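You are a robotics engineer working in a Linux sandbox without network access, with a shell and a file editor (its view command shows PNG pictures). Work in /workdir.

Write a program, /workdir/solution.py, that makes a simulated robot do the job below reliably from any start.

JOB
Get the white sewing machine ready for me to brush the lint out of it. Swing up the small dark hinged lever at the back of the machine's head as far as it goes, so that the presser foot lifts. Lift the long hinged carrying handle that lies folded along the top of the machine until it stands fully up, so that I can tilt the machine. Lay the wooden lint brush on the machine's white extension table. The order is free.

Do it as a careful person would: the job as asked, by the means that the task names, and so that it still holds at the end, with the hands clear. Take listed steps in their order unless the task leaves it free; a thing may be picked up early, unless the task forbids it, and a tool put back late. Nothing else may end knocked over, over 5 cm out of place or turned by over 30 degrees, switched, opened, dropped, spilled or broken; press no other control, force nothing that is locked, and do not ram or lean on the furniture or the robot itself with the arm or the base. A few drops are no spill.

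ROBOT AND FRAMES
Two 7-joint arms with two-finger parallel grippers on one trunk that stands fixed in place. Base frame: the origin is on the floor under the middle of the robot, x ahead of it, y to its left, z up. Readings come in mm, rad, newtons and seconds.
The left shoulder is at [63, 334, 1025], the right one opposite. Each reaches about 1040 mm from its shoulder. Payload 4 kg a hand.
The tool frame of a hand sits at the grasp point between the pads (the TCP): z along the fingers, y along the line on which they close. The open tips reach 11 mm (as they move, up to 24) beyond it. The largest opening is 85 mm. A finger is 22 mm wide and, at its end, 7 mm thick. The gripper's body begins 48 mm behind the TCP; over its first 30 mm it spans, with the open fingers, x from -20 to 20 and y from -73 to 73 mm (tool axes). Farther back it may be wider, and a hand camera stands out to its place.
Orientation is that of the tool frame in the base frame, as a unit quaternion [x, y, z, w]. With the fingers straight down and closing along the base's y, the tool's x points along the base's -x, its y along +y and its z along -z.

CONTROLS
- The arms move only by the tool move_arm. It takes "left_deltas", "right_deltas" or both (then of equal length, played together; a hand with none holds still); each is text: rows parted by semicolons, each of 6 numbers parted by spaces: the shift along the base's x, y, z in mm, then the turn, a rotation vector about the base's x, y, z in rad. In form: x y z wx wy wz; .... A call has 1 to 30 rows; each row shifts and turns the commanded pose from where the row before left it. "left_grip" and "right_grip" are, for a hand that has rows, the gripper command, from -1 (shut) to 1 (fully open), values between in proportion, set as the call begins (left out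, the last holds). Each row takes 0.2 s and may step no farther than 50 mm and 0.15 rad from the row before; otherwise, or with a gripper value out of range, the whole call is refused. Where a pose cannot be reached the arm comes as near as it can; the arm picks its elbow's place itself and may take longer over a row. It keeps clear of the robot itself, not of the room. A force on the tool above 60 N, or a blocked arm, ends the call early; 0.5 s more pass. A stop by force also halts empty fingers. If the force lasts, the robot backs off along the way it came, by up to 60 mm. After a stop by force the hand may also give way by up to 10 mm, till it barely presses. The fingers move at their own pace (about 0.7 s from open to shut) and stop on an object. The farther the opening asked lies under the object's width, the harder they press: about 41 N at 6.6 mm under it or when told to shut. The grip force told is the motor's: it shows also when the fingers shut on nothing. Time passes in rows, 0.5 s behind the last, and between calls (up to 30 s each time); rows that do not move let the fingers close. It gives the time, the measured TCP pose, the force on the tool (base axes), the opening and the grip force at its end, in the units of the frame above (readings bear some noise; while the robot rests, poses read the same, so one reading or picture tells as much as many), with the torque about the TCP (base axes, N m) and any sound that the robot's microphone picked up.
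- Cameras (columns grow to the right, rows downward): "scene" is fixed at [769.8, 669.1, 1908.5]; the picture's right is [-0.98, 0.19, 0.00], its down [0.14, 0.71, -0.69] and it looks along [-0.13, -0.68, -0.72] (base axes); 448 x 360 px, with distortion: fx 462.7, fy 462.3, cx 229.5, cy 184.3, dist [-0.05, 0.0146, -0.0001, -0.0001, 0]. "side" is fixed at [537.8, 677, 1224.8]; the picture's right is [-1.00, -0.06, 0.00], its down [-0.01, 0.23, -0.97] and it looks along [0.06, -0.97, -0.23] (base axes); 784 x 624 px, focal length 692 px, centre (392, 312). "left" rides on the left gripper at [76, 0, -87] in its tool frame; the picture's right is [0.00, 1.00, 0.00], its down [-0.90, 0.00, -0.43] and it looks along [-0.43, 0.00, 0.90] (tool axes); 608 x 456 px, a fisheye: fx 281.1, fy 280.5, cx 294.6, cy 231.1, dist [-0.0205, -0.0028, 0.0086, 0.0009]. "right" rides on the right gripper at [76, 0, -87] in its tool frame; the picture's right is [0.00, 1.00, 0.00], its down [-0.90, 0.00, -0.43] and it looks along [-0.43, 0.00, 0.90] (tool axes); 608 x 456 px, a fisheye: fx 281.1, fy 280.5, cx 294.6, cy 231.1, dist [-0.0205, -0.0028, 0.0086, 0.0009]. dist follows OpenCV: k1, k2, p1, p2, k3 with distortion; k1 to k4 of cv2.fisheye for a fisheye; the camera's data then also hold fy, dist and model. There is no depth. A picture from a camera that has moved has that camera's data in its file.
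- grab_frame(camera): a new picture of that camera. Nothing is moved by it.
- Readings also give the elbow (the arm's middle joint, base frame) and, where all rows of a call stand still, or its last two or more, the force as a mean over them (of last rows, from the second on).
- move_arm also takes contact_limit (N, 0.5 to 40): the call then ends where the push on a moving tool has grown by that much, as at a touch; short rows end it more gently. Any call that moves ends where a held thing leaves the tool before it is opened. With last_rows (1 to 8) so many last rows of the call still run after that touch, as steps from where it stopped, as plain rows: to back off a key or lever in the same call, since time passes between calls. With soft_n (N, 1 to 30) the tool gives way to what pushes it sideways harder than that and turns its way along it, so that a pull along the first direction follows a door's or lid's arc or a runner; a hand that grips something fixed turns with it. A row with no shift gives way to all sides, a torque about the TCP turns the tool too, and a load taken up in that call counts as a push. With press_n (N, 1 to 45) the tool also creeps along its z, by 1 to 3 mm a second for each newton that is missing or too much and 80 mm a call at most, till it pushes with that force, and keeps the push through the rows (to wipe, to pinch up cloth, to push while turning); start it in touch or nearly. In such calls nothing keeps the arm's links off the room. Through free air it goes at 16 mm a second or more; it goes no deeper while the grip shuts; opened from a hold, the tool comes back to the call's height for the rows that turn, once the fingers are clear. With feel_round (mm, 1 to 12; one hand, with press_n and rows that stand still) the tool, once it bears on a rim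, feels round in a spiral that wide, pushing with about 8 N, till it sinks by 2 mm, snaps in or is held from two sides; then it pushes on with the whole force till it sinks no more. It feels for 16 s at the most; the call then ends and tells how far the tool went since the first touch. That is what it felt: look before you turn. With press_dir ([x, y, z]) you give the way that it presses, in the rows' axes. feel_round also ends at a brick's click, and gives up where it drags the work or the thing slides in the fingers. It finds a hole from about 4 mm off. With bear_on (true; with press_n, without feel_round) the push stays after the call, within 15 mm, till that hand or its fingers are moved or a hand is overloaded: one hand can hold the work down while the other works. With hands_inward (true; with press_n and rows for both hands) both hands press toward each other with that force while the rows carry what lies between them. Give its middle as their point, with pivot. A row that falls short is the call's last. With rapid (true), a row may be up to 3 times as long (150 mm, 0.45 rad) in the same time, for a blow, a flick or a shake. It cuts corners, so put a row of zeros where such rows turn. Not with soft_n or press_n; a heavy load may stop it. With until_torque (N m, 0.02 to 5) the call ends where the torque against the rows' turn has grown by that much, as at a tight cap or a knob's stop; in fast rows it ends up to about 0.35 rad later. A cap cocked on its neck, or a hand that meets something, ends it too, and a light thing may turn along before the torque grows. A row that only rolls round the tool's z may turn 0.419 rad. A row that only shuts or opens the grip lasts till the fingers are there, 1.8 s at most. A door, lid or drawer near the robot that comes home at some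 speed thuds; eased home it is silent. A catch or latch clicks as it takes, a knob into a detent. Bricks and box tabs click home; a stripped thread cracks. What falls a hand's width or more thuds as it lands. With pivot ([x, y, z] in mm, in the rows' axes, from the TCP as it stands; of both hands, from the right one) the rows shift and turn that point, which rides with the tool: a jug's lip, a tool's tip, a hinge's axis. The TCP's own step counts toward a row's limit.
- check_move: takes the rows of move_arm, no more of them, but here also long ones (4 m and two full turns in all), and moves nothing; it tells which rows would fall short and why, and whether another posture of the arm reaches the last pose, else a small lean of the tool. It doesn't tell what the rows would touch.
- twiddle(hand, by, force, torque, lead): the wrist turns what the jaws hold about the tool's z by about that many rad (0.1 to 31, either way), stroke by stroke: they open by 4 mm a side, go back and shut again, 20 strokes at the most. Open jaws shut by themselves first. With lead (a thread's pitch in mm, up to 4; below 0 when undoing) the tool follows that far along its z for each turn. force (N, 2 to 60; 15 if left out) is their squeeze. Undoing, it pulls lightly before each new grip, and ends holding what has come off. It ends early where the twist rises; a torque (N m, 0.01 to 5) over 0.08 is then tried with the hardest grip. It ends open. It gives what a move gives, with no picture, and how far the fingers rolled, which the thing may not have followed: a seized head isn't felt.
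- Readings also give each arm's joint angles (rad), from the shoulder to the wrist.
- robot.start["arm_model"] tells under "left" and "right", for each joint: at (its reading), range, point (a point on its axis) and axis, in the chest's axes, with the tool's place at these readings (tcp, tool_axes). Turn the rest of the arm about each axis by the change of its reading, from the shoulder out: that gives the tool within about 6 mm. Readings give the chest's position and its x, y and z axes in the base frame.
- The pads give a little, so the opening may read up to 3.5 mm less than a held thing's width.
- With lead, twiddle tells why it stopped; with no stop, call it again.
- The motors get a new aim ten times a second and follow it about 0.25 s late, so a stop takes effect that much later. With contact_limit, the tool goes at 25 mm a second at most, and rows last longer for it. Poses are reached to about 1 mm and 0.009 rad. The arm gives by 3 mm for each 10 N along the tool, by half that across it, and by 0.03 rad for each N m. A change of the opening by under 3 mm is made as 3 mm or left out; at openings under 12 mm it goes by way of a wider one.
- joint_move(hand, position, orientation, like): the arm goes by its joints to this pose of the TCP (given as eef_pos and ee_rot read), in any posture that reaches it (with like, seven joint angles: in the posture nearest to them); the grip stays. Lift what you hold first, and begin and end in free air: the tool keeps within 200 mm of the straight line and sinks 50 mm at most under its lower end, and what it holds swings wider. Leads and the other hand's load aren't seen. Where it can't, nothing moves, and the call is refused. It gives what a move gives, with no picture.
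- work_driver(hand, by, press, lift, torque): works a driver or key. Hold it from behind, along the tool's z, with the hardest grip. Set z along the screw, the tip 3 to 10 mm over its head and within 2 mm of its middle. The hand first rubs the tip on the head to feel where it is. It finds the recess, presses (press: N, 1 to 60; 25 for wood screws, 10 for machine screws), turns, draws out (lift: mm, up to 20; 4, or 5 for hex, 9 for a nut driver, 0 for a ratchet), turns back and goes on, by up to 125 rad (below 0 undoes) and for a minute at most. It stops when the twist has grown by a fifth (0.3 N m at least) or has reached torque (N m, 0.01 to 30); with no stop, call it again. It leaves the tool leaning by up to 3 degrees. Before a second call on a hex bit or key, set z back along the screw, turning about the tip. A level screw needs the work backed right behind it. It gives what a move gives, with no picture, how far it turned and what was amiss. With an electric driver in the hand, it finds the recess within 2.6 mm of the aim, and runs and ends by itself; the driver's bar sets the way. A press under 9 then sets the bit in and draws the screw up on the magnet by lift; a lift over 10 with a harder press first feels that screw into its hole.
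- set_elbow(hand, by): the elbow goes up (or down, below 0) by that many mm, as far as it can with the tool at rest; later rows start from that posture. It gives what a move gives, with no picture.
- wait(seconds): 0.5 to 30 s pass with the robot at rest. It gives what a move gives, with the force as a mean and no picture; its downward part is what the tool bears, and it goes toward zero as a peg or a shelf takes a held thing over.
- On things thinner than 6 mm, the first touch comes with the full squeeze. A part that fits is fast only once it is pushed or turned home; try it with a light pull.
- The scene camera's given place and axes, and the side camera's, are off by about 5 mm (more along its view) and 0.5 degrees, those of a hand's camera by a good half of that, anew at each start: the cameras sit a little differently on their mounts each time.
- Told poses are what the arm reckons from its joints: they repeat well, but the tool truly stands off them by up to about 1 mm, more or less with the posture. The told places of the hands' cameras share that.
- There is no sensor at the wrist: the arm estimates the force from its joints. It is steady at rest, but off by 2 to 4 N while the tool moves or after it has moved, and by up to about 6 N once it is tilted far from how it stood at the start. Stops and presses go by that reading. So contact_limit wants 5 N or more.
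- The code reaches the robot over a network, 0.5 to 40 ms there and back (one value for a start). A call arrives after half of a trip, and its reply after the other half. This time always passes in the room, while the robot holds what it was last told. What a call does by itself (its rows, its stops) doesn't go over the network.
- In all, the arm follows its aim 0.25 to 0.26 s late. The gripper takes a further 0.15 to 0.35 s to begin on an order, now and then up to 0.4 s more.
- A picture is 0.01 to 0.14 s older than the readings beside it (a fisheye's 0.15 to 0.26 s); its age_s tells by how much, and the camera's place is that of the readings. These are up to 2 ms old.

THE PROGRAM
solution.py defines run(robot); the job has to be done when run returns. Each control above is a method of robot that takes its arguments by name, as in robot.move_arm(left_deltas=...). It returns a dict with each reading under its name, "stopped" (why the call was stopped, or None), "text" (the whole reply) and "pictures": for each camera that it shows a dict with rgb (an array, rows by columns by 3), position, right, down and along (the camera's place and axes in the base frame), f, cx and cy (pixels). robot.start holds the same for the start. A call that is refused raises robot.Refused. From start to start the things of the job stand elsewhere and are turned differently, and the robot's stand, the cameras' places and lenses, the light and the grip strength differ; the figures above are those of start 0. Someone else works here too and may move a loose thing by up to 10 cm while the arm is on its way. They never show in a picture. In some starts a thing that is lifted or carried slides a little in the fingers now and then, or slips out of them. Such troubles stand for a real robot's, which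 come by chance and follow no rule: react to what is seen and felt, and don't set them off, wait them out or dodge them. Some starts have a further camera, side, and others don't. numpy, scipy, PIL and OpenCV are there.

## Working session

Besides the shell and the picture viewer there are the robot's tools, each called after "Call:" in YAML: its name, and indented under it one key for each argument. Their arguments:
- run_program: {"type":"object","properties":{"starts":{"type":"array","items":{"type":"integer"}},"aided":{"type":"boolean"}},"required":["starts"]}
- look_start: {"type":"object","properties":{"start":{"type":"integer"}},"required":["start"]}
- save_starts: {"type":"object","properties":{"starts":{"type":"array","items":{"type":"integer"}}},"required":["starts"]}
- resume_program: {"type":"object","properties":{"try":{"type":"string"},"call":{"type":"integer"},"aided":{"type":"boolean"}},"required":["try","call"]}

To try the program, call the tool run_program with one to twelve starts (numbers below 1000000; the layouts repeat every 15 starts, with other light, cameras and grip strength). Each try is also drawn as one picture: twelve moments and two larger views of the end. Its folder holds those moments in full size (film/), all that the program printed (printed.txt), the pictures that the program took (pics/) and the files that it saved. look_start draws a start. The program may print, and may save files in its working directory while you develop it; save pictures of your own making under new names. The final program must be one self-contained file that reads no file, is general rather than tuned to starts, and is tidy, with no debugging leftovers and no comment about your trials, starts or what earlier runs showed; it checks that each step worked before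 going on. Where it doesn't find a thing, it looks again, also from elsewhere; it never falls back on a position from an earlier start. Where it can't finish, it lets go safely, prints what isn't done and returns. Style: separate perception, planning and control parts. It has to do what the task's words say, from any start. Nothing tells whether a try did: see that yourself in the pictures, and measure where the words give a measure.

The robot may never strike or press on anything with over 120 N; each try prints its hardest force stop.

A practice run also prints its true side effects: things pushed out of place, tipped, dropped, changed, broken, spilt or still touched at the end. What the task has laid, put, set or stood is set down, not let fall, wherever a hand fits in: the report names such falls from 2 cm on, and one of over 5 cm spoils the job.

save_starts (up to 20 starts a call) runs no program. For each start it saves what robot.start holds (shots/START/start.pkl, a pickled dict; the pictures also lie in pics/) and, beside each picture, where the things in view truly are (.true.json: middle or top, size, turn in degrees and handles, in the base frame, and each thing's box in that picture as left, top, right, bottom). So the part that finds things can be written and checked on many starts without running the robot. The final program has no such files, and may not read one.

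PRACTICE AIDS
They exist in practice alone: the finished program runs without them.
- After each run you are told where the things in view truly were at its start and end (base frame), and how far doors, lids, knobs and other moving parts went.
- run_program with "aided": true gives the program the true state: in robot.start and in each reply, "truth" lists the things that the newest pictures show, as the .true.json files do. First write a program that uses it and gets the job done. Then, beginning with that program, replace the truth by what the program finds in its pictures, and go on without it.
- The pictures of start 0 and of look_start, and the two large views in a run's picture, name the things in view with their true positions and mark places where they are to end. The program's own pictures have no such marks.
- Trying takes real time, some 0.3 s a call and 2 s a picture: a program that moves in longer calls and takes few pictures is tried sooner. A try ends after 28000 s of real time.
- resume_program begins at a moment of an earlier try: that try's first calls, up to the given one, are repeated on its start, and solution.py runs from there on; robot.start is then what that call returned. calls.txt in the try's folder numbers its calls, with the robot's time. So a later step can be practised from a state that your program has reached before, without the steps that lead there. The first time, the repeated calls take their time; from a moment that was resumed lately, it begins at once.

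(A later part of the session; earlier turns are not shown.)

```bash
cd /workdir && cat dev/p5_control.py; cat dev/p9_debug.py
```

```text
# ======================================================================================
# Control
# ======================================================================================

class Setback(Exception):
    """An attempt did not work out; the hand is empty and clear, and the step may be retried."""


class Body:
    """The robot's controls, in terms of poses."""

    MAX_ROWS = 30

    def __init__(self, robot):
        self.robot, self.reading = robot, robot.start

    def pose(self, hand):
        return Pose(np.array(self.reading[f"{hand}_eef_pos"]),
                    Rotation.from_quat(self.reading[f"{hand}_ee_rot"]).as_matrix())

    def distance(self, hand, pose):
        return np.linalg.norm(self.pose(hand).point - pose.point)

    def postures(self):
        return {hand: np.array(self.reading[f"{hand}_joint angles"]) for hand in HANDS}

    def opening(self, hand):
        return self.reading[f"{hand}_width"]

    def look(self, camera):
        """A new view. A hand rests first, as its pictures are older than their readings."""
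        if camera in HANDS:
            self.reading = self.robot.wait(seconds=0.5)
        return View(self.robot.grab_frame(camera=camera)["pictures"][camera])

    def grip(self, hand, opening):
        self._play(hand, [np.zeros(6)], opening)

    def move(self, hand, leg, step=15.0, feel=None):
        """Follows a leg in rows of at most step mm; False if something stopped it early."""
        rows, last = [], self.pose(hand)
        for pose in leg.poses:
            count = step_count(last, pose, step, 0.07)
            change = np.append(pose.point - last.point, turn_between(last.axes, pose.axes))
            rows += [change / count] * count
            last = pose
        options = {} if feel is None else {"contact_limit": feel}
        return all(self._play(hand, rows[i:i + self.MAX_ROWS], leg.opening, **options)
                   for i in range(0, len(rows), self.MAX_ROWS))

    def ease(self, hand, leg, feel):
        """Creeps along a leg up to a touch. Only a stop that repeats counts as one."""
        for _ in range(5):
            before = self.pose(hand)
            if self.move(hand, leg, 0.8, feel) or self.distance(hand, before) < 1.5:
                return

    def _play(self, hand, rows, opening, **options):
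        options[f"{hand}_deltas"] = "; ".join(" ".join(f"{v:.5f}" for v in row) for row in rows)
        options[f"{hand}_grip"] = float(2 * opening / FULL_OPENING - 1)
        return self._call(self.robot.move_arm, **options)

    def move_joints(self, hand, pose, posture):
        return self._call(self.robot.joint_move, hand=hand, position=pose.point.tolist(),
                          orientation=Rotation.from_matrix(pose.axes).as_quat().tolist(),
                          like=posture.tolist())

    def _call(self, control, **arguments):
        """False if the robot declines the call or is stopped in it."""
        try:
            self.reading = control(**arguments)
        except self.robot.Refused:
            return False
        return not self.reading["stopped"]


class Job:
    """The three steps, each one checked by sight and retried if it did not work."""

    ROUNDS = 2
    ATTEMPTS = 5
    BUMP = 12.0
    TOUCH = 7.0

    def __init__(self, robot):
        self.body, self.planner = Body(robot), Planner(robot.start)
        self.fixed_cameras = [name for name in robot.start["pictures"] if name not in HANDS]
        self.machine, self.hand = None, "right"
        self.brush_is_laid = False

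    # ----- the whole job

    def undone(self):
        """The steps that are not known to be done, by what is still amiss."""
        steps = {}
        if not (self.machine and self.machine.lever_is_up):
            steps["the presser foot lever is not fully up"] = self.raise_lever
        if not (self.machine and self.machine.handle_is_up):
            steps["the carrying handle is not fully up"] = self.raise_handle
        if not self.brush_is_laid:
            steps["the lint brush does not lie on the extension table"] = self.lay_brush
        return steps

    def do(self):
        self.locate_machine()
        self.survey()
        for _ in range(self.ROUNDS):
            for step in self.undone().values():
                self.persist(step)
            self.review()
            if not self.undone():
                return

    def persist(self, step):
        for _ in range(self.ATTEMPTS):
            try:
                return step()
            except Setback as setback:
                print(f"Setback: {setback}.")

    def review(self):
        """Takes the hand clear and sees whether everything still holds."""
        self.survey()
        brush = self.spot_brush()
        if brush:
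            self.brush_is_laid = lies_on_table(self.machine, brush)

    # ----- getting about

    def hands(self):
        return [self.hand, other_hand(self.hand)]

    def travel(self, hand, goal, pose=None):
        """Takes an arm to a posture through free air; False if no way is found."""
        arm = self.planner.arms[hand]
        postures = self.body.postures()
        room = self.planner.room(hand, self.machine, other_posture=postures[other_hand(hand)])
        route = self.planner.route(hand, room, postures[hand], goal)
        if route is None:
            return False
        stops = np.vstack([np.linspace(a, b, 2 + int(np.abs(b - a).max() / 1.2))[1:]
                           for a, b in zip([postures[hand]] + route, route)])
        poses = [arm.pose(stop) for stop in stops[:-1]] + [pose or arm.pose(goal)]
        return all(self.body.move_joints(hand, *stop) for stop in zip(poses, stops))

    def park(self, hand):
        parked = self.planner.parked(hand)
        return np.abs(self.body.postures()[hand] - parked).max() < 0.2 or self.travel(hand, parked)

    def get_ready(self, plans, purpose):
        """Goes to the start of the first plan that can be reached, and returns its stroke."""
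        for plan in islice(plans, 8):
            if (self.park(other_hand(plan.hand))
                    and self.travel(plan.hand, plan.posture, plan.stroke["ready"].poses[0])):
                self.hand = plan.hand
                return plan.stroke
        raise Setback(f"no arm finds a free way to the {purpose}")

    def get_ready_at_machine(self, strokes, part):
        plans = self.planner.machine_plans(self.machine, strokes, part,
                                           self.body.postures(), self.hands())
        return self.get_ready(plans, part)

    def get_ready_at_brush(self, brush):
        plans = self.planner.brush_plans(self.machine, brush, self.body.postures(), self.hands())
        return self.get_ready(plans, "brush")

    def retrace(self, stroke, first, stopped):
        """Goes back from where the leg named stopped was cut short to the leg named first."""
        names = list(stroke)
        passed = [pose for name in names[names.index(first):names.index(stopped)]
                  for pose in stroke[name].poses]
        poses, opening = stroke[stopped]
        passed += poses[:np.argmin([self.body.distance(self.hand, pose) for pose in poses])]
        self.body.move(self.hand, Leg(passed[::-1], opening), 8)

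    # ----- looking

    def views_from(self, strokes):
        """Goes to one viewpoint after another, as far as they can be reached, and looks."""
        for stroke in strokes:
            try:
                self.get_ready_at_machine([stroke], "viewpoint")
            except Setback:
                continue
            yield self.body.look(self.hand)

    def spot_machine(self):
        for camera in self.fixed_cameras + self.hands():
            machine = find_machine(self.body.look(camera))
            if machine:
                self.machine = machine
                return True
        return False

    def locate_machine(self):
        """Finds the machine roughly; while none sees it, the hands lift their cameras' gaze."""
        for _ in range(self.ATTEMPTS):
            if self.spot_machine():
                return
            for hand in HANDS:
                point, axes = self.body.pose(hand)
                raised = Pose(point + 30 * (X + Z), turn(-0.2 * Y) @ axes)
                self.body.move(hand, Leg([raised], FULL_OPENING), feel=self.BUMP)
        raise Setback("the sewing machine is nowhere to be seen")

    def survey(self):
        """Reads the machine's place and its two angles from close by."""
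        for _ in range(self.ROUNDS):
            for view in self.views_from(survey_strokes(self.machine)):
                machine = read_machine(self.machine, view)
                if machine:
                    self.machine = machine
                    return
                believed = self.machine.origin
                if self.spot_machine() and np.linalg.norm(self.machine.origin - believed) > 40:
                    break
        raise Setback("the machine cannot be made out from close by")

    def spot_brush(self):
        cameras = [self.hand] + self.fixed_cameras + [other_hand(self.hand)]
        return first_found(find_brush(self.machine, self.body.look(name)) for name in cameras)

    def search_brush(self):
        brush = self.spot_brush() or first_found(
            find_brush(self.machine, view) for view in self.views_from(lookout_strokes(self.machine)))
        if not brush:
            raise Setback("the brush is nowhere to be seen")
        return brush

    # ----- the hinged parts

    def raise_lever(self):
        self.swing_up("lever", lever_strokes)
        if not self.machine.lever_is_up:
            raise Setback("the lever did not stay fully up")

    def raise_handle(self):
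        self.swing_up("handle", handle_strokes)
        if not self.machine.handle_is_up:
            raise Setback("the handle did not stay fully up")

    def swing_up(self, part, strokes):
        """Checks its aim, swings the part up, eases it against its stop and reads its angle."""
        body = self.body
        stroke = self.get_ready_at_machine(strokes(self.machine), part)
        if not still_stands(self.machine, body.look(self.hand)):
            self.survey()
            stroke = self.get_ready_at_machine(strokes(self.machine), part)
        if not body.move(self.hand, stroke["enter"], 4, self.BUMP):
            self.retrace(stroke, "ready", "enter")
        elif (body.move(self.hand, stroke["swing"], 4, self.BUMP)
              or body.distance(self.hand, stroke["swing"].poses[-1]) < 10):
            body.ease(self.hand, stroke["seat"], self.TOUCH)
            body.move(self.hand, stroke["leave"], 8)
        else:
            self.retrace(stroke, "ready", "swing")
        body.grip(self.hand, FULL_OPENING)
        self.survey()

    # ----- the brush

    def lay_brush(self):
        brush = self.search_brush()
        if not lies_on_table(self.machine, brush):
            self.deliver_brush(self.pick_brush(brush))
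            brush = self.search_brush()
        self.brush_is_laid = lies_on_table(self.machine, brush)
        if not self.brush_is_laid:
            raise Setback("the brush did not end up well on the table")

    def holds_brush(self):
        return 0.5 * BRUSH_WIDTH < self.body.opening(self.hand) < 1.6 * BRUSH_WIDTH

    def pick_brush(self, brush):
        """Looks twice more on the way down, grips, and returns the stroke to go on with."""
        body = self.body
        self.get_ready_at_brush(brush)
        brush = self.search_brush()
        stroke = self.get_ready_at_brush(brush)
        body.move(self.hand, stroke["near"])
        if not same_place(brush, find_brush(self.machine, body.look(self.hand))):
            trouble = "the brush is no longer where it was seen"
        elif not body.move(self.hand, stroke["grasp"], 4, self.BUMP):
            trouble = "the fingers met something on their way to the brush"
        else:
            body.grip(self.hand, SHUT)
            if self.holds_brush():
                return stroke
            trouble = "the fingers missed the brush"
            body.grip(self.hand, stroke["grasp"].opening)
        self.retrace(stroke, "ready", "grasp")
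        body.grip(self.hand, FULL_OPENING)
        raise Setback(trouble)

    def deliver_brush(self, stroke):
        """Carries the brush to the table. If its way is blocked, it is put back where it lay."""
        paces = (("lift", 6, None), ("carry", 14, None), ("rise", 10, None), ("cross", 5, self.BUMP))
        for name, step, feel in (pace for pace in paces if pace[0] in stroke):
            arrived = self.body.move(self.hand, stroke[name], step, feel)
            if not self.holds_brush():
                self.draw_off(SHUT)
                raise Setback("the brush slipped out of the fingers")
            if not arrived:
                self.retrace(stroke, "lift", name)
                self.set_down(stroke["grasp"].poses[0])
                raise Setback("the brush met something on its way")
        self.set_down(stroke["lower"].poses[0])

    def set_down(self, pose):
        self.body.ease(self.hand, Leg([shifted(pose, -12 * Z)], SHUT), self.TOUCH)
        opening = RELEASE_OPENING if self.holds_brush() else SHUT
        self.body.grip(self.hand, opening)
        self.draw_off(opening)

    def draw_off(self, opening):
        self.body.move(self.hand, Leg(way_up(self.body.pose(self.hand)), opening), 10)
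        self.body.grip(self.hand, FULL_OPENING)


def first_found(findings):
    return next(filter(None, findings), None)


def run(robot):
    job = Job(robot)
    try:
        job.do()
    except (Setback, robot.Refused) as reason:
        print(f"Giving up: {reason}.")
    for shortfall in job.undone():
        print(f"Not done: {shortfall}.")

# ---------------- development only: logging wrapper
import pickle as _pickle, time as _time
TRUTH={}
_run=run
_LOG=[]
def _log(*a): _LOG.append(' '.join(str(x) for x in a))
class _Spy:
    def __init__(s,r):
        s.r=r; s.start=r.start; s.Refused=r.Refused; s.shots=[]; s.last=r.start; s.n=0; s.note(r.start); s.peak=0
    def note(s,r):
        t=r.get('truth') or []
        for x in (t['things'] if isinstance(t,dict) else t): TRUTH[x['name']]=x
    def __getattr__(s,name):
        def call(**k):
            import inspect
            who='/'.join(f.function for f in inspect.stack(0)[1:9] if f.function not in('<genexpr>','_play','run','do','persist','call'))
            try: r=getattr(s.r,name)(**k)
            except s.Refused as x:
                _log('REFUSED',name,who,x,k.get('hand'),np.round(k.get('position',0)),np.round(k.get('like',0),2),'from',s.last.get(k.get('hand','left')+'_joint angles')); print('refused',name); raise
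            s.n+=1; s.note(r)
            if name=='grab_frame':
                c=k['camera']; s.shots.append(dict(r['pictures'][c],cam=c,who=who,truth={a:TRUTH.get(a) for a in('carrying handle','presser foot lever','lint brush')},read={a:v for a,v in s.last.items() if a not in('pictures','truth','arm_model')}))
                _log(s.n,'shot',len(s.shots)-1,c,who)
            else:
                s.last=r
                if name!='wait':
                    h=k.get('hand') or ('left' if 'left_deltas' in k else 'right')
                    ex='dq %.2f'%np.abs(np.array(k['like'])-r[h+'_joint angles']).max() if 'like' in k else ''
                    s.peak=max(s.peak,np.linalg.norm(r[h+'_ft_force']))
                    _log(s.n,r['time'],h,who[:45],r[h+'_eef_pos'],'F',r[h+'_ft_force'],'w',r[h+'_width'],ex,r.get('heard',''),r['stopped'] or '')
            return r
        return call
def run(robot):
    spy=_Spy(robot)
    try: _run(spy)
    finally:
        _pickle.dump(spy.shots,open('shots.pkl','wb')); _pickle.dump(robot.start,open('start.pkl','wb')); open('log.txt','w').write('\n'.join(_LOG)+'\npeak %.1f\n'%spy.peak)
```

```bash
cd /workdir && ls runs/008_start109 runs/008_start109/film | head -50; cat runs/008_start109/printed.txt; cat dev/lg.sh; for r in runs/00[5-8]*; do echo == $r; grep -E "deliver|set_down" $r/log.txt | cut -c1-150; done
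```

```text
runs/008_start109:
calls.txt
film
film.png
log.txt
pics
printed.txt
shots.pkl
solution.py
start.pkl

runs/008_start109/film:
00_0s.png
01_12s.png
02_31s.png
03_48s.png
04_68s.png
05_87s.png
06_103s.png
07_125s.png
08_149s.png
09_179s.png
10_212s.png
11_230s.png
Setback: the brush slipped out of the fingers.
Setback: the fingers missed the brush.
Setback: the brush slipped out of the fingers.
#!/bin/bash
grep -E "$2" runs/$1/log.txt | sed 's#/lay_brush##; s#/<module>##; s#/_run_code##; s#_call/##; s#stopped in row##; s#(.* hand): ##; s#the force on the tool changed.*#force#; s#; the commanded.*##; s#look/first_found/##' | cut -c1-135
== runs/005_start1
48 103.6 left move/deliver_brush/lay_brush [998.3, 41.9, 810.8] F [-0.1, 0.2, 1.5] w 22.0   
49 109.8 left move/deliver_brush/lay_brush [606.1, 4.2, 811.3] F [-1.7, 0.0, 0.9] w 0.0   stopped in row 29 (left hand): the held thing left the tool;
62 130.1 left move/deliver_brush/lay_brush [656.8, -0.3, 814.6] F [-0.5, -0.2, 0.9] w 22.0   
63 131.8 left move/deliver_brush/lay_brush [583.5, 1.3, 815.2] F [1.5, -0.1, 0.4] w 22.0   
64 133.9 left move/deliver_brush/lay_brush [584.2, 0.7, 891.2] F [0.9, 1.6, 0.8] w 22.0   
65 138.2 left move/deliver_brush/lay_brush [583.2, -177.0, 878.1] F [-0.5, -0.4, 0.8] w 22.0   
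66 141.8 left move/deliver_brush/lay_brush [583.9, -177.2, 868.2] F [-1.3, 0.3, 1.4] w 22.0   stopped in row 16 (left hand): the force on the tool cha
67 143.2 left grip/deliver_brush/lay_brush [583.9, -177.2, 868.2] F [-1.2, 0.3, 0.1] w 50.4   
68 146.7 left move/deliver_brush/lay_brush [575.3, -165.8, 1008.7] F [-0.1, -0.3, 0.9] w 50.4   
69 148.0 left grip/deliver_brush/lay_brush [575.3, -165.8, 1008.6] F [-0.2, -0.4, 1.1] w 85.3   
== runs/005_start7
44 89.7 right move/deliver_brush/lay_brush [851.3, -215.5, 815.0] F [0.7, 1.2, 0.6] w 22.0   
45 94.2 right move/deliver_brush/lay_brush [581.6, -249.3, 815.2] F [0.8, 0.5, 1.1] w 22.0   
46 96.3 right move/deliver_brush/lay_brush [580.3, -249.6, 890.6] F [1.8, -0.3, 1.4] w 22.0   
47 101.2 right move/deliver_brush/lay_brush [580.4, -467.3, 877.0] F [2.2, -0.2, 0.6] w 22.0   
48 106.1 right move/deliver_brush/lay_brush [580.0, -467.1, 858.9] F [1.5, -0.7, 2.2] w 22.0   stopped in row 22 (right hand): the force on the tool c
49 107.2 right grip/deliver_brush/lay_brush [580.0, -467.1, 858.8] F [1.6, -0.8, 1.7] w 49.5   
50 110.9 right move/deliver_brush/lay_brush [554.6, -421.9, 991.9] F [2.6, 0.5, 0.6] w 49.5   
51 112.2 right grip/deliver_brush/lay_brush [554.6, -421.8, 991.9] F [2.6, 0.4, 0.6] w 85.1   
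== runs/006_start10
78 164.4 right _call/move/deliver_brush/lay_brush [718.2, 46.0, 817.0] F [1.8, -0.2, 1.1] w 0.0   stopped in row 6 (right hand): the held thing left t
79 168.1 right _call/move/draw_off/deliver_brush/lay_brush [693.2, 20.9, 960.0] F [1.0, -1.1, 0.5] w 0.0   
80 169.8 right _call/grip/draw_off/deliver_brush/lay_brush [693.3, 21.0, 960.0] F [0.9, -0.9, 0.6] w 85.2   
92 184.2 right _call/move/deliver_brush/lay_brush [714.8, 45.2, 817.0] F [2.0, -1.8, 0.3] w 21.9   
93 187.5 right _call/move/deliver_brush/lay_brush [530.1, 50.6, 817.3] F [1.2, -2.0, 0.1] w 21.9   
94 189.6 right _call/move/deliver_brush/lay_brush [529.4, 51.7, 891.6] F [1.7, -1.9, -0.4] w 21.9   
95 196.1 right _call/move/deliver_brush/lay_brush [529.2, -95.4, 885.5] F [1.3, -1.1, -0.3] w 21.9   
96 200.0 right _call/move/deliver_brush/lay_brush [529.2, -178.7, 881.8] F [1.5, -0.8, -0.9] w 21.9   
97 205.5 right _call/move/ease/set_down/deliver_brush/lay_br [528.9, -178.6, 866.8] F [2.4, -1.1, -0.1] w 21.9   stopped in row 25 (right hand): the f
98 207.3 right _call/move/ease/set_down/deliver_brush/lay_br [529.0, -178.6, 866.8] F [2.6, -1.1, -0.1] w 21.9   stopped in row 6 (right hand): the fo
99 208.6 right _call/grip/set_down/deliver_brush/lay_brush [528.9, -178.7, 866.7] F [2.8, -0.5, -0.7] w 50.1   
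100 212.3 right _call/move/draw_off/set_down/deliver_brush/la [498.6, -198.7, 1009.0] F [0.9, -2.6, 1.0] w 50.1   
101 213.6 right _call/grip/draw_off/set_down/deliver_brush/la [498.8, -198.7, 1008.2] F [1.0, -1.7, 1.6] w 84.9   
== runs/006_start14
74 151.8 left _call/move/deliver_brush/lay_brush [767.6, -98.1, 814.8] F [1.0, -1.3, -0.2] w 22.0   
75 157.9 left _call/move/deliver_brush/lay_brush [386.9, -97.9, 815.0] F [1.0, -1.4, 0.5] w 22.0   
76 160.1 left _call/move/deliver_brush/lay_brush [385.5, -99.2, 888.9] F [0.5, -2.5, 0.3] w 22.0   
77 166.6 left _call/move/deliver_brush/lay_brush [385.4, -249.1, 879.7] F [0.6, -1.6, 1.2] w 22.0   
78 169.8 left _call/move/deliver_brush/lay_brush [385.8, -314.7, 876.2] F [-0.5, -0.7, 2.3] w 22.0   
79 176.4 left _call/move/ease/set_down/deliver_brush/lay_br [386.5, -312.3, 860.0] F [-0.7, -0.8, 2.7] w 22.0   stopped in row 30 (left hand): the for
80 178.9 left _call/move/ease/set_down/deliver_brush/lay_br [386.3, -312.3, 860.0] F [-0.9, -1.4, 3.0] w 22.0   stopped in row 9 (left hand): the forc
81 180.2 left _call/grip/set_down/deliver_brush/lay_brush [386.3, -312.3, 860.0] F [-0.9, -1.7, 1.9] w 49.6   
82 183.9 left _call/move/draw_off/set_down/deliver_brush/la [391.3, -249.2, 981.3] F [-0.3, -1.5, 0.4] w 49.6   
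83 185.3 left _call/grip/draw_off/set_down/deliver_brush/la [391.1, -249.3, 981.3] F [0.0, -1.4, 0.6] w 85.3   
== runs/006_start3
71 132.7 left _call/move/deliver_brush/lay_brush [877.8, 76.9, 814.8] F [0.7, -1.6, -2.6] w 22.1   
72 139.2 left _call/move/deliver_brush/lay_brush [464.4, 53.8, 814.3] F [-0.7, -0.8, 1.3] w 22.1   
73 140.3 left _call/move/deliver_brush/lay_brush [436.7, 51.5, 814.6] F [2.6, 0.3, 0.2] w 0.0   stopped in row 2 (left hand): the held thing left the 
74 143.8 left _call/move/draw_off/deliver_brush/lay_brush [437.3, 115.6, 937.0] F [-2.6, -0.6, -2.8] w 0.0   
75 145.3 left _call/grip/draw_off/deliver_brush/lay_brush [437.4, 115.6, 936.9] F [-2.7, -0.8, -2.8] w 85.1   
87 162.4 left _call/move/deliver_brush/lay_brush [441.2, 43.1, 816.8] F [-3.2, -0.3, -1.5] w 22.1   
88 163.5 left _call/move/deliver_brush/lay_brush [434.1, 51.3, 816.4] F [-2.1, -0.2, -1.3] w 22.1   
89 165.6 left _call/move/deliver_brush/lay_brush [435.7, 50.7, 891.3] F [-0.3, 0.5, -1.2] w 22.1   
90 172.2 left _call/move/deliver_brush/lay_brush [435.0, -99.1, 881.7] F [-1.2, 0.3, 1.9] w 22.1   
91 175.8 left _call/move/deliver_brush/lay_brush [434.8, -174.2, 877.6] F [-0.9, 2.1, -0.1] w 22.1   
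92 181.9 left _call/move/ease/set_down/deliver_brush/lay_br [435.4, -174.0, 861.2] F [-1.5, 1.2, 1.2] w 22.1   stopped in row 28 (left hand): the forc
93 184.4 left _call/move/ease/set_down/deliver_brush/lay_br [435.1, -173.8, 861.2] F [-1.9, 0.7, 1.6] w 22.1   stopped in row 10 (left hand): the forc
94 185.5 left _call/grip/set_down/deliver_brush/lay_brush [435.1, -173.6, 861.1] F [-3.7, -0.1, 0.3] w 50.4   
95 189.2 left _call/move/draw_off/set_down/deliver_brush/la [432.9, -158.6, 1010.6] F [-1.3, 2.4, -3.0] w 50.4   
96 190.3 left _call/grip/draw_off/set_down/deliver_brush/la [432.9, -158.7, 1009.7] F [-1.1, 1.7, -2.3] w 85.1   
== runs/006_start6
74 147.3 left _call/move/deliver_brush/lay_brush [812.5, 140.6, 817.0] F [-1.2, -0.7, 0.0] w 22.0   
75 149.6 left _call/move/deliver_brush/lay_brush [684.6, 125.8, 817.4] F [-1.5, -1.5, 1.3] w 0.0   stopped in row 10 (left hand): the held thing left 
76 153.3 left _call/move/draw_off/deliver_brush/lay_brush [653.1, 144.6, 959.1] F [-0.5, -1.6, -0.4] w 0.0   
77 154.9 left _call/grip/draw_off/deliver_brush/lay_brush [653.2, 144.6, 959.1] F [-0.5, -1.6, -0.2] w 85.3   
89 171.2 left _call/move/deliver_brush/lay_brush [741.0, 156.4, 814.9] F [-1.1, 0.0, -0.9] w 26.0   
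90 175.5 left _call/move/deliver_brush/lay_brush [484.8, 100.8, 814.4] F [-0.6, -1.4, 1.5] w 26.0   
91 177.7 left _call/move/deliver_brush/lay_brush [484.4, 101.6, 890.8] F [-0.7, -0.5, 0.1] w 26.0   
92 179.0 left _call/move/deliver_brush/lay_brush [484.4, 78.8, 890.1] F [-0.7, -0.6, 0.1] w 0.0  thud stopped in row 5 (left hand): the held thing lef
93 182.7 left _call/move/draw_off/deliver_brush/lay_brush [478.5, 91.4, 1039.3] F [-0.9, -0.2, 1.3] w 0.0   
94 184.4 left _call/grip/draw_off/deliver_brush/lay_brush [478.6, 91.4, 1039.2] F [-0.8, -0.2, 1.3] w 85.3   
106 199.9 left _call/move/deliver_brush/lay_brush [480.5, 89.5, 814.6] F [0.2, -0.9, 0.5] w 26.0   
107 201.4 left _call/move/deliver_brush/lay_brush [485.2, 100.5, 813.3] F [-0.4, -1.1, 0.8] w 26.0   
108 203.6 left _call/move/deliver_brush/lay_brush [483.9, 101.8, 891.7] F [0.1, -1.1, -0.1] w 26.0   
109 210.1 left _call/move/deliver_brush/lay_brush [484.3, -49.1, 883.0] F [-0.2, 0.2, 0.7] w 26.0   
110 213.7 left _call/move/deliver_brush/lay_brush [484.4, -123.3, 877.5] F [-0.7, -0.4, -0.2] w 26.0   
111 220.4 left _call/move/ease/set_down/deliver_brush/lay_br [484.7, -123.7, 858.9] F [-2.0, -0.4, 1.8] w 26.0   stopped in row 30 (left hand): the fo
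112 223.1 left _call/move/ease/set_down/deliver_brush/lay_br [484.6, -123.2, 858.9] F [-2.1, -1.1, 1.8] w 26.0   stopped in row 10 (left hand): the fo
113 224.4 left _call/grip/set_down/deliver_brush/lay_brush [483.8, -123.9, 858.7] F [-1.2, -1.0, 1.2] w 49.6   
114 228.2 left _call/move/draw_off/set_down/deliver_brush/la [481.8, -109.4, 1008.1] F [-1.8, -0.1, 0.5] w 49.6   
115 229.5 left _call/grip/draw_off/set_down/deliver_brush/la [481.9, -109.4, 1007.0] F [-1.8, 0.1, 0.7] w 85.3   
== runs/008_start106
50 119.5 left _call/move/deliver_brush/lay_brush [992.7, 42.3, 813.5] F [-2.1, -0.5, -1.4] w 22.1   
51 126.0 left _call/move/deliver_brush/lay_brush [585.0, 6.4, 814.3] F [-1.3, -0.3, -0.5] w 22.1   
52 126.7 left _call/move/deliver_brush/lay_brush [571.0, 5.8, 813.9] F [-1.9, 1.0, -0.1] w 22.1   
53 128.8 left _call/move/deliver_brush/lay_brush [572.9, 3.5, 888.1] F [-1.6, 0.4, -1.1] w 22.1   
54 135.4 left _call/move/deliver_brush/lay_brush [572.6, -146.4, 879.1] F [-1.1, 2.0, -0.5] w 22.1   
55 138.5 left _call/move/deliver_brush/lay_brush [573.5, -211.4, 875.7] F [-0.9, 0.9, -2.2] w 22.1   
56 144.9 left _call/move/ease/set_down/deliver_brush/lay_br [573.4, -212.0, 858.0] F [-0.9, 1.0, -0.4] w 22.1   stopped in row 30 (left hand): the for
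57 147.4 left _call/move/ease/set_down/deliver_brush/lay_br [572.5, -211.7, 857.9] F [-0.5, 0.8, -0.1] w 22.1   stopped in row 10 (left hand): the for
58 148.7 left _call/grip/set_down/deliver_brush/lay_brush [572.6, -211.7, 858.0] F [-1.8, 1.2, -0.3] w 49.9   
59 152.0 left _call/move/draw_off/set_down/deliver_brush/la [522.1, -158.7, 965.9] F [-1.5, -0.3, -0.2] w 49.9   
60 153.3 left _call/grip/draw_off/set_down/deliver_brush/la [522.1, -158.9, 966.0] F [-1.5, -0.4, -0.3] w 84.8   
== runs/008_start107
68 156.0 left _call/move/deliver_brush/lay_brush [797.9, 121.1, 807.5] F [-1.0, -1.5, -0.3] w 22.0   
69 162.5 left _call/move/deliver_brush/lay_brush [386.8, 99.9, 810.5] F [-1.0, -3.1, 0.2] w 22.0   
70 164.7 left _call/move/deliver_brush/lay_brush [387.7, 99.8, 883.5] F [-0.8, -1.6, -1.5] w 22.0   
71 171.2 left _call/move/deliver_brush/lay_brush [388.2, -47.9, 874.4] F [0.0, -1.9, -0.4] w 22.0   
72 174.7 left _call/move/deliver_brush/lay_brush [387.4, -121.1, 870.2] F [-1.2, -2.3, -0.3] w 22.0   
73 179.9 left _call/move/ease/set_down/deliver_brush/lay_br [387.7, -121.4, 856.6] F [-0.7, -1.1, 1.6] w 22.0   stopped in row 23 (left hand): the for
74 181.8 left _call/move/ease/set_down/deliver_brush/lay_br [387.7, -121.4, 856.6] F [-0.9, -0.5, 1.3] w 22.0   stopped in row 6 (left hand): the forc
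75 183.1 left _call/grip/set_down/deliver_brush/lay_brush [387.7, -121.4, 856.5] F [-0.8, -0.7, 0.2] w 50.5   
76 186.8 left _call/move/draw_off/set_down/deliver_brush/la [389.4, -85.2, 998.2] F [0.2, -2.1, -1.0] w 50.5   
77 188.2 left _call/grip/draw_off/set_down/deliver_brush/la [389.2, -85.6, 998.0] F [0.4, -2.9, -0.8] w 85.1   
== runs/008_start109
49 116.2 right _call/move/deliver_brush/lay_brush [877.0, -97.5, 816.7] F [-0.5, -3.1, 0.3] w 22.0   
50 121.5 right _call/move/deliver_brush/lay_brush [546.8, -97.3, 817.4] F [-2.0, -0.5, 1.4] w 0.0   stopped in row 24 (right hand): the held thing lef
51 125.3 right _call/move/draw_off/deliver_brush/lay_brush [498.9, -75.2, 949.4] F [-2.1, -0.5, 0.5] w 0.0   
52 126.8 right _call/grip/draw_off/deliver_brush/lay_brush [498.8, -75.1, 949.2] F [-2.0, -0.5, 0.2] w 85.2   
78 166.9 right _call/move/deliver_brush/lay_brush [516.8, -146.0, 820.2] F [-1.4, 2.2, 0.6] w 22.8   
79 169.2 right _call/move/deliver_brush/lay_brush [478.3, -98.4, 822.7] F [-1.5, 0.8, 0.1] w 0.0   stopped in row 8 (right hand): the held thing left 
80 172.9 right _call/move/draw_off/deliver_brush/lay_brush [458.0, -72.5, 967.4] F [-1.8, 0.2, -0.4] w 0.0   
81 174.4 right _call/grip/draw_off/deliver_brush/lay_brush [458.0, -72.4, 967.1] F [-1.7, 0.1, -0.3] w 85.2   
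93 190.7 right _call/move/deliver_brush/lay_brush [490.6, -144.2, 822.7] F [-1.2, -0.5, 0.4] w 27.2   
94 192.6 right _call/move/deliver_brush/lay_brush [477.2, -98.7, 822.4] F [-2.7, 1.5, 1.2] w 27.2   
95 194.8 right _call/move/deliver_brush/lay_brush [477.0, -98.9, 897.3] F [-1.4, -0.4, -0.7] w 27.2   
96 201.3 right _call/move/deliver_brush/lay_brush [477.3, -246.1, 888.5] F [-0.9, -0.1, 0.0] w 27.2   
97 204.8 right _call/move/deliver_brush/lay_brush [476.5, -319.8, 883.6] F [-3.0, 2.2, 0.2] w 27.2   
98 210.4 right _call/move/ease/set_down/deliver_brush/lay_br [476.8, -319.3, 868.1] F [-1.4, 1.9, 0.9] w 27.2   stopped in row 25 (right hand): the fo
99 212.1 right _call/move/ease/set_down/deliver_brush/lay_br [477.0, -319.4, 868.1] F [-1.8, 1.4, 0.9] w 27.2   stopped in row 6 (right hand): the for
100 213.2 right _call/grip/set_down/deliver_brush/lay_brush [476.9, -319.3, 868.0] F [-1.5, 1.3, 0.2] w 50.0   
101 216.9 right _call/move/draw_off/set_down/deliver_brush/la [451.6, -299.4, 1011.6] F [-2.7, 0.9, 1.1] w 50.0   
102 218.3 right _call/grip/draw_off/set_down/deliver_brush/la [451.7, -299.3, 1011.6] F [-2.8, 0.8, 1.4] w 84.8   
== runs/008_start110
55 133.9 left _call/move/deliver_brush/lay_brush [894.9, 7.3, 816.3] F [-0.8, 0.5, -2.4] w 22.0   
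56 139.8 left _call/move/deliver_brush/lay_brush [527.6, -46.1, 820.0] F [-0.2, -0.9, -0.2] w 22.0   
57 141.9 left _call/move/deliver_brush/lay_brush [527.8, -45.9, 892.8] F [-0.5, -0.5, -1.5] w 22.0   
58 148.5 left _call/move/deliver_brush/lay_brush [526.9, -193.2, 882.5] F [1.2, -0.4, 0.6] w 22.0   
59 151.8 left _call/move/deliver_brush/lay_brush [526.9, -261.7, 878.7] F [1.0, 1.6, 0.8] w 22.0   
60 157.6 left _call/move/ease/set_down/deliver_brush/lay_br [527.5, -261.8, 864.9] F [0.4, 0.3, 2.1] w 22.0   stopped in row 27 (left hand): the force
61 160.3 left _call/move/ease/set_down/deliver_brush/lay_br [527.1, -261.7, 864.9] F [0.5, 0.6, 1.5] w 22.0   stopped in row 11 (left hand): the force
62 161.4 left _call/grip/set_down/deliver_brush/lay_brush [527.1, -261.7, 864.8] F [0.8, 0.0, 0.6] w 49.9   
63 165.1 left _call/move/draw_off/set_down/deliver_brush/la [491.2, -209.3, 986.7] F [0.4, -1.3, -0.6] w 49.9   
64 166.4 left _call/grip/draw_off/set_down/deliver_brush/la [491.7, -208.6, 986.8] F [-0.2, -1.5, -0.6] w 84.7   
== runs/008_start113
48 112.3 right _call/move/deliver_brush/lay_brush [598.2, 44.4, 820.1] F [-0.7, -0.1, -1.5] w 14.8   
49 112.8 right _call/move/deliver_brush/lay_brush [597.0, 44.8, 819.9] F [-0.9, 0.1, -0.6] w 0.0   stopped in row 1 (right hand): the held thing left 
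50 116.5 right _call/move/draw_off/deliver_brush/lay_brush [585.0, 53.3, 968.7] F [-1.2, 0.9, 0.2] w 0.0   
51 118.2 right _call/grip/draw_off/deliver_brush/lay_brush [585.1, 53.3, 968.6] F [-1.2, 1.1, 0.6] w 85.1   
63 134.0 right _call/move/deliver_brush/lay_brush [596.6, 43.8, 819.2] F [0.6, 1.3, -1.1] w 22.0   
64 136.9 right _call/move/deliver_brush/lay_brush [431.3, 50.2, 819.5] F [-0.7, 0.5, 0.4] w 22.0   
65 139.1 right _call/move/deliver_brush/lay_brush [430.7, 51.3, 893.3] F [-2.2, -0.1, -0.6] w 22.0   
66 145.6 right _call/move/deliver_brush/lay_brush [430.8, -95.8, 887.3] F [-1.4, 3.2, -1.4] w 22.0   
67 149.3 right _call/move/deliver_brush/lay_brush [430.8, -174.1, 884.6] F [-2.0, 1.8, 1.7] w 22.0   
68 155.7 right _call/move/ease/set_down/deliver_brush/lay_br [430.9, -173.5, 864.6] F [-1.9, 0.8, 3.7] w 22.0   stopped in row 30 (right hand): the fo
69 157.5 right _call/move/ease/set_down/deliver_brush/lay_br [431.0, -173.7, 864.9] F [-1.2, 0.6, 4.4] w 22.0   stopped in row 6 (right hand): the for
70 158.9 right _call/grip/set_down/deliver_brush/lay_brush [431.1, -173.7, 864.9] F [-1.2, 0.8, 3.5] w 50.2   
71 162.6 right _call/move/draw_off/set_down/deliver_brush/la [420.4, -162.8, 1013.3] F [-0.6, 2.0, -0.6] w 50.2   
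72 163.7 right _call/grip/draw_off/set_down/deliver_brush/la [420.4, -162.8, 1013.4] F [-0.7, 1.9, -0.6] w 85.1   
== runs/008_start116
49 114.0 right _call/move/deliver_brush/lay_brush [872.9, -94.6, 820.8] F [-0.6, -0.9, -0.3] w 22.1   
50 119.1 right _call/move/deliver_brush/lay_brush [575.9, -200.6, 821.1] F [-0.5, 0.5, 1.1] w 22.1   
51 121.2 right _call/move/deliver_brush/lay_brush [575.5, -201.7, 895.0] F [0.2, 0.4, 0.7] w 22.1   
52 127.7 right _call/move/deliver_brush/lay_brush [575.0, -348.4, 885.9] F [-0.8, -0.2, 1.3] w 22.1   
53 131.2 right _call/move/deliver_brush/lay_brush [575.8, -422.2, 881.2] F [-1.4, 1.3, 1.0] w 22.1   
54 137.5 right _call/move/ease/set_down/deliver_brush/lay_br [576.0, -421.9, 864.1] F [-1.2, 0.9, 2.5] w 22.1   stopped in row 29 (right hand): the fo
55 139.3 right _call/move/ease/set_down/deliver_brush/lay_br [576.1, -421.7, 863.9] F [-1.2, 0.6, 2.2] w 22.1   stopped in row 7 (right hand): the for
56 140.7 right _call/grip/set_down/deliver_brush/lay_brush [576.2, -421.8, 863.9] F [-0.9, 0.6, 1.4] w 49.9   
57 144.4 right _call/move/draw_off/set_down/deliver_brush/la [532.3, -392.4, 995.1] F [-1.6, 0.4, 1.2] w 49.9   
58 145.7 right _call/grip/draw_off/set_down/deliver_brush/la [532.3, -392.3, 995.2] F [-1.3, 0.6, 1.0] w 84.8   
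```

```bash
cd /workdir && cat dev/t3.py dev/data.py tools_common.py | head -150
```

```text
import sys,time; sys.path[:0]=['.']
from tools_common import load
exec(open('dev/p1_model.py').read()+'Brush=namedtuple("Brush","foot yaw")\n'+open('dev/p3_plan.py').read()+open('dev/p4_plan.py').read())
np.set_printoptions(precision=1,suppress=True,linewidth=200)
for n in range(15):
    s,T=load(n); m=Machine(np.array(T['carrying handle']['pivot'])-[190,0,272],0)
    b=Brush(np.array(T['lint brush']['centre'])-13*Z,np.radians(T['lint brush']['yaw']))
    P=Planner(s); q={h:np.array(s[h+'_joint angles']) for h in HANDS}; hands=['right','left']; out=f'{n:2d}'
    for name in ['survey','lever','handle','brush','survey']:
        t=time.time()
        if name=='brush': g=P.brush_plans(m,b,q,hands)
        else: st=list(globals()[name+'_strokes'](m)); g=P.machine_plans(m,st,name,q,hands)
        p=next(g,None)
        if p is None: out+=f' | {name} NONE'; continue
        o=other_hand(p.hand); r0=P.route(o,P.room(o,m,None,q[p.hand]),q[o],P.parked(o)); q[o]=P.parked(o)
        r=P.route(p.hand,P.room(p.hand,m),q[p.hand],p.posture)
        qq=p.posture[None]
        for pose,_ in P.samples(p.stroke): qq,_=P.arms[p.hand].track(qq,*pose,rounds=3)
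        trav=np.abs(p.posture-q[p.hand]).max()
        q[p.hand]=qq[0]; hands=[p.hand,o]
        if name=='lever': m.lever=LEVER_TRAVEL
        if name=='handle': m.handle=HANDLE_TRAVEL
        if name=='brush':
            g=p.stroke['grasp'].poses[0]; d=p.stroke['lower'].poses[0]
            info='dip %.0f head %.0f(%.0f) lean %.1f ->%.0f %s'%(np.degrees(np.arcsin(-g.axes[2,2])),bearing(g.axes[:,2]),np.degrees(b.yaw),g.axes[2,1],bearing(d.axes[:,2]),m.to_own(d.point).round())
        else: info=[i for i,x in enumerate(st) if x is p.stroke][0]
        out+=f' | {name[:3]} {p.hand[0]} {info} r{r0 and len(r0)}{r and len(r)} d{trav:.1f} {time.time()-t:.1f}s'
    print(out)
import sys,time,glob,pickle,re; sys.path[:0]=['.']
from tools_common import load, montage
import numpy as np
ORIG={n:np.array(load(n)[1]['carrying handle']['pivot'])-[190,0,272] for n in range(15)}
def shots(pat):
    for d in sorted(glob.glob('runs/'+pat)):
        n=int(d.split('start')[1])
        for i,s in enumerate(pickle.load(open(d+'/shots.pkl','rb'))):
            s['id']=f'{d[5:]}:{i}'; s['n']=n; s['origin']=ORIG[n%15]; yield s
import pickle, json, glob, numpy as np
def load(n):
    s=pickle.load(open(f'shots/{n}/start.pkl','rb'))
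    T={}
    for f in glob.glob(f'shots/{n}/pics/*.true.json'):
        for t in json.load(open(f))['things']:
            T.setdefault(t['name'],t)
    return s,T
def project(p, P):
    P=np.atleast_2d(np.asarray(P,float))-np.asarray(p['position'])
    x=P@np.asarray(p['right']); y=P@np.asarray(p['down']); z=P@np.asarray(p['along'])
    fx=p['f']; fy=p.get('fy',fx); m=p.get('model')
    if m=='fisheye':
        r=np.hypot(x,y); th=np.arctan2(r,z); k=p['dist']
        td=th*(1+k[0]*th**2+k[1]*th**4+k[2]*th**6+k[3]*th**8)
        s=td/np.maximum(r,1e-9); a,b=x*s,y*s
    else:
        a,b=x/z,y/z
        if m=='radial':
            k1,k2,p1,p2,k3=p['dist']; r2=a*a+b*b; g=1+k1*r2+k2*r2*r2+k3*r2**3
            a,b=a*g+2*p1*a*b+p2*(r2+2*a*a), b*g+p1*(r2+2*b*b)+2*p2*a*b
    return np.stack([fx*a+p['cx'],fy*b+p['cy']],1)
import cv2
def montage(ims,fn,nm=3,sc=1):
    ims=[cv2.resize(np.ascontiguousarray(i),None,fx=sc,fy=sc,interpolation=cv2.INTER_AREA if sc<1 else cv2.INTER_CUBIC) for i in ims]
    for k,i in enumerate(ims): cv2.putText(i,str(k),(5,20),0,0.7,(255,255,0),2)
    while len(ims)%nm: ims.append(ims[0]*0)
    cv2.imwrite(fn,np.vstack([np.hstack(ims[i:i+nm]) for i in range(0,len(ims),nm)])[:,:,::-1],[1,92])
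def ray(p,uv):
    uv=np.atleast_2d(np.asarray(uv,float)); a=(uv[:,0]-p['cx'])/p['f']; b=(uv[:,1]-p['cy'])/p.get('fy',p['f']); m=p.get('model')
    if m=='fisheye':
        td=np.hypot(a,b); th=td.copy(); k=p['dist']
        for _ in range(20): th=td/(1+k[0]*th**2+k[1]*th**4+k[2]*th**6+k[3]*th**8)
        s=np.sin(th)/np.maximum(td,1e-9); v=np.stack([a*s,b*s,np.cos(th)],1)
    else:
        x,y=a,b
        if m=='radial':
            k1,k2,p1,p2,k3=p['dist']
            for _ in range(10):
                r2=x*x+y*y; g=1+k1*r2+k2*r2*r2+k3*r2**3; x,y=a/g,b/g
        v=np.stack([x,y,np.ones_like(x)],1); v/=np.linalg.norm(v,axis=1)[:,None]
    return v@np.array([p['right'],p['down'],p['along']])
np.set_printoptions(precision=1, suppress=True, linewidth=160)
def ortho(p,O,axes,fixed,ra,rb,sc,grid=20,flip=False):
    a=np.arange(ra[0],ra[1],1/sc); b=np.arange(rb[1],rb[0],-1/sc)
    A,B=np.meshgrid(a,b); P=np.zeros(A.shape+(3,)); P[...,axes[0]]=A; P[...,axes[1]]=B; P[...,3-sum(axes)]=fixed
    uv=project(p,P.reshape(-1,3)+O).reshape(A.shape+(2,)).astype(np.float32)
    im=cv2.remap(p['rgb'],uv,None,cv2.INTER_CUBIC); ov=im.copy()
    for g in range(-1000,1000,grid):
        x=int(round((g-ra[0])*sc)); y=int(round((rb[1]-g)*sc))
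        cv2.line(ov,(x,0),(x,9999),(0,255,255),1); cv2.line(ov,(0,y),(9999,y),(0,255,255),1)
    im=cv2.addWeighted(im,.8,ov,.2,0)
    for g in range(-1000,1000,grid):
        x=int(round((g-ra[0])*sc)); y=int(round((rb[1]-g)*sc))
        cv2.putText(im,str(g),(x+1,im.shape[0]-3),0,.35,(255,0,0),1); cv2.putText(im,str(g),(0,y-1),0,.35,(255,0,0),1)
    return im
```

```bash
cd /workdir && dev/lg.sh 008_start109 '.' | sed -n 38,112p; cat dev/t6.py
```

```text
46 shot 9 right look/pick_brush
47 113.0 right move/pick_brush [877.7, -96.4, 781.0] F [-1.1, -1.7, 2.0] w 85.2   
48 114.5 right grip/pick_brush [877.6, -96.1, 781.0] F [-0.9, -1.8, 1.9] w 22.0   
49 116.2 right move/deliver_brush [877.0, -97.5, 816.7] F [-0.5, -3.1, 0.3] w 22.0   
50 121.5 right move/deliver_brush [546.8, -97.3, 817.4] F [-2.0, -0.5, 1.4] w 0.0    24 the held thing left the tool
51 125.3 right move/draw_off/deliver_brush [498.9, -75.2, 949.4] F [-2.1, -0.5, 0.5] w 0.0   
52 126.8 right grip/draw_off/deliver_brush [498.8, -75.1, 949.2] F [-2.0, -0.5, 0.2] w 85.2   
54 shot 10 right spot_brush/search_brush
55 131.6 right move_joints/travel/get_ready/get_ready_ [575.8, -97.1, 930.2] F [-0.7, 0.2, 1.8] w 85.2 dq 0.04  
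57 shot 11 right spot_brush/search_brush/pick_brush
58 134.4 right move_joints/travel/get_ready/get_ready_ [575.9, -97.4, 930.3] F [-1.9, 0.2, 1.0] w 85.2 dq 0.03  
59 136.4 right move/pick_brush [585.8, -100.1, 835.3] F [-0.4, 1.5, -0.9] w 85.2   
61 shot 12 right look/pick_brush
62 141.1 right move/pick_brush [589.5, -103.3, 780.9] F [-1.1, 1.5, 1.1] w 85.2   
63 142.9 right grip/pick_brush [590.2, -103.1, 781.5] F [-0.6, 0.7, 0.3] w 0.0   
64 144.6 right grip/pick_brush [590.5, -103.2, 780.7] F [-0.6, 1.2, 0.7] w 85.2   
65 148.9 right move/retrace/pick_brush [574.7, -97.4, 930.0] F [-1.0, 0.3, 0.4] w 85.2   
66 149.7 right grip/pick_brush [574.9, -97.4, 929.6] F [-1.1, 0.2, 0.6] w 85.2   
68 shot 13 right spot_brush/search_brush
69 153.6 right move_joints/travel/get_ready/get_ready_ [511.7, -113.2, 931.5] F [-2.6, 1.6, 2.4] w 85.2 dq 0.01  
71 shot 14 right spot_brush/search_brush/pick_brush
72 156.6 right move_joints/travel/get_ready/get_ready_ [512.0, -113.4, 931.3] F [-2.7, 1.6, 1.6] w 85.2 dq 0.00  
73 158.6 right move/pick_brush [516.0, -135.8, 840.3] F [-1.6, -0.9, 0.3] w 85.2   
75 shot 15 right look/pick_brush
76 163.4 right move/pick_brush [517.6, -145.5, 786.4] F [-2.5, 0.7, -0.1] w 85.2   
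77 165.1 right grip/pick_brush [518.0, -144.4, 789.0] F [-1.4, 2.1, 3.4] w 24.0   
78 166.9 right move/deliver_brush [516.8, -146.0, 820.2] F [-1.4, 2.2, 0.6] w 22.8   
79 169.2 right move/deliver_brush [478.3, -98.4, 822.7] F [-1.5, 0.8, 0.1] w 0.0    8 the held thing left the tool
80 172.9 right move/draw_off/deliver_brush [458.0, -72.5, 967.4] F [-1.8, 0.2, -0.4] w 0.0   
81 174.4 right grip/draw_off/deliver_brush [458.0, -72.4, 967.1] F [-1.7, 0.1, -0.3] w 85.2   
83 shot 16 right spot_brush/search_brush
84 177.7 right move_joints/travel/get_ready/get_ready_ [474.8, -114.6, 931.3] F [-2.2, 1.1, 0.7] w 85.2 dq 0.00  
86 shot 17 right spot_brush/search_brush/pick_brush
87 180.7 right move_joints/travel/get_ready/get_ready_ [475.9, -115.2, 931.4] F [-2.3, 0.8, 1.2] w 85.2 dq 0.01  
88 182.6 right move/pick_brush [486.4, -135.7, 840.0] F [-3.2, 1.3, 0.8] w 85.2   
90 shot 18 right look/pick_brush
91 187.4 right move/pick_brush [491.1, -143.5, 787.1] F [-1.7, 2.9, 3.0] w 85.2   
92 188.9 right grip/pick_brush [491.1, -143.5, 787.3] F [-1.5, 3.0, 3.7] w 27.2   
93 190.7 right move/deliver_brush [490.6, -144.2, 822.7] F [-1.2, -0.5, 0.4] w 27.2   
94 192.6 right move/deliver_brush [477.2, -98.7, 822.4] F [-2.7, 1.5, 1.2] w 27.2   
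95 194.8 right move/deliver_brush [477.0, -98.9, 897.3] F [-1.4, -0.4, -0.7] w 27.2   
96 201.3 right move/deliver_brush [477.3, -246.1, 888.5] F [-0.9, -0.1, 0.0] w 27.2   
97 204.8 right move/deliver_brush [476.5, -319.8, 883.6] F [-3.0, 2.2, 0.2] w 27.2   
98 210.4 right move/ease/set_down/deliver_brush/lay_br [476.8, -319.3, 868.1] F [-1.4, 1.9, 0.9] w 27.2    25 force
99 212.1 right move/ease/set_down/deliver_brush/lay_br [477.0, -319.4, 868.1] F [-1.8, 1.4, 0.9] w 27.2    6 force
100 213.2 right grip/set_down/deliver_brush [476.9, -319.3, 868.0] F [-1.5, 1.3, 0.2] w 50.0   
101 216.9 right move/draw_off/set_down/deliver_brush/la [451.6, -299.4, 1011.6] F [-2.7, 0.9, 1.1] w 50.0   
102 218.3 right grip/draw_off/set_down/deliver_brush/la [451.7, -299.3, 1011.6] F [-2.8, 0.8, 1.4] w 84.8   
104 shot 19 right spot_brush/search_brush
105 222.0 right move_joints/travel/get_ready/get_ready_ [465.1, -210.9, 1019.2] F [-2.7, 0.8, 1.8] w 84.8 dq 0.02  
106 224.6 right move_joints/travel/get_ready/get_ready_ [543.8, -193.7, 1024.4] F [-3.9, 0.6, -0.8] w 84.8 dq 0.02  
107 227.2 right move_joints/travel/get_ready/get_ready_ [588.1, -134.5, 1100.2] F [-3.0, -1.5, 1.4] w 84.8 dq 0.00  
109 shot 20 right look/views_from/survey/review
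111 shot 21 right spot_brush/review
112 shot 22 scene spot_brush/review
peak 8.4
DEBUG=[]
exec(''.join(open(f'dev/{f}.py').read() for f in 'data p1_model p2a_view p2b_machine p2c_brush'.split()))
ims=[]
for a in sys.argv[1:]:
    d,ii=a.split(':'); S=list(shots(d))
    for i in ii.split(','):
        s=S[int(i)]; v=View(s); b=find_brush(Machine(s['origin'],0),v); im=s['rgb'].copy()
        print(s['id'],b and ((b.foot-s['origin']).round(),round(np.degrees(b.yaw))))
        if b:
            h=turn(Z*b.yaw)@X*55; p,q=v.pixels(np.array([b.foot-h,b.foot+h])+21*Z).astype(int); cv2.line(im,p,q,(0,255,0),1)
        ims.append(cv2.resize(im,(608,456)))
montage(ims,'v/a.jpg',3,.7)
```

```bash
cd /workdir && python dev/t6.py 008_start109:10,11,12,13,14,15,16,18,19
```

```text
008_start109:10 (array([-58., 197.,   0.]), 159)
008_start109:11 (array([-58., 197.,   0.]), 159)
008_start109:12 (array([-59., 198.,   0.]), 159)
008_start109:13 (array([-132.,  147.,    0.]), 162)
008_start109:14 (array([-132.,  147.,    0.]), 161)
008_start109:15 (array([-133.,  148.,    0.]), 161)
008_start109:16 (array([-157.,  150.,    0.]), 179)
008_start109:18 (array([-158.,  150.,    0.]), 178)
008_start109:19 (array([-165.,  -31.,   80.]), 31)
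```

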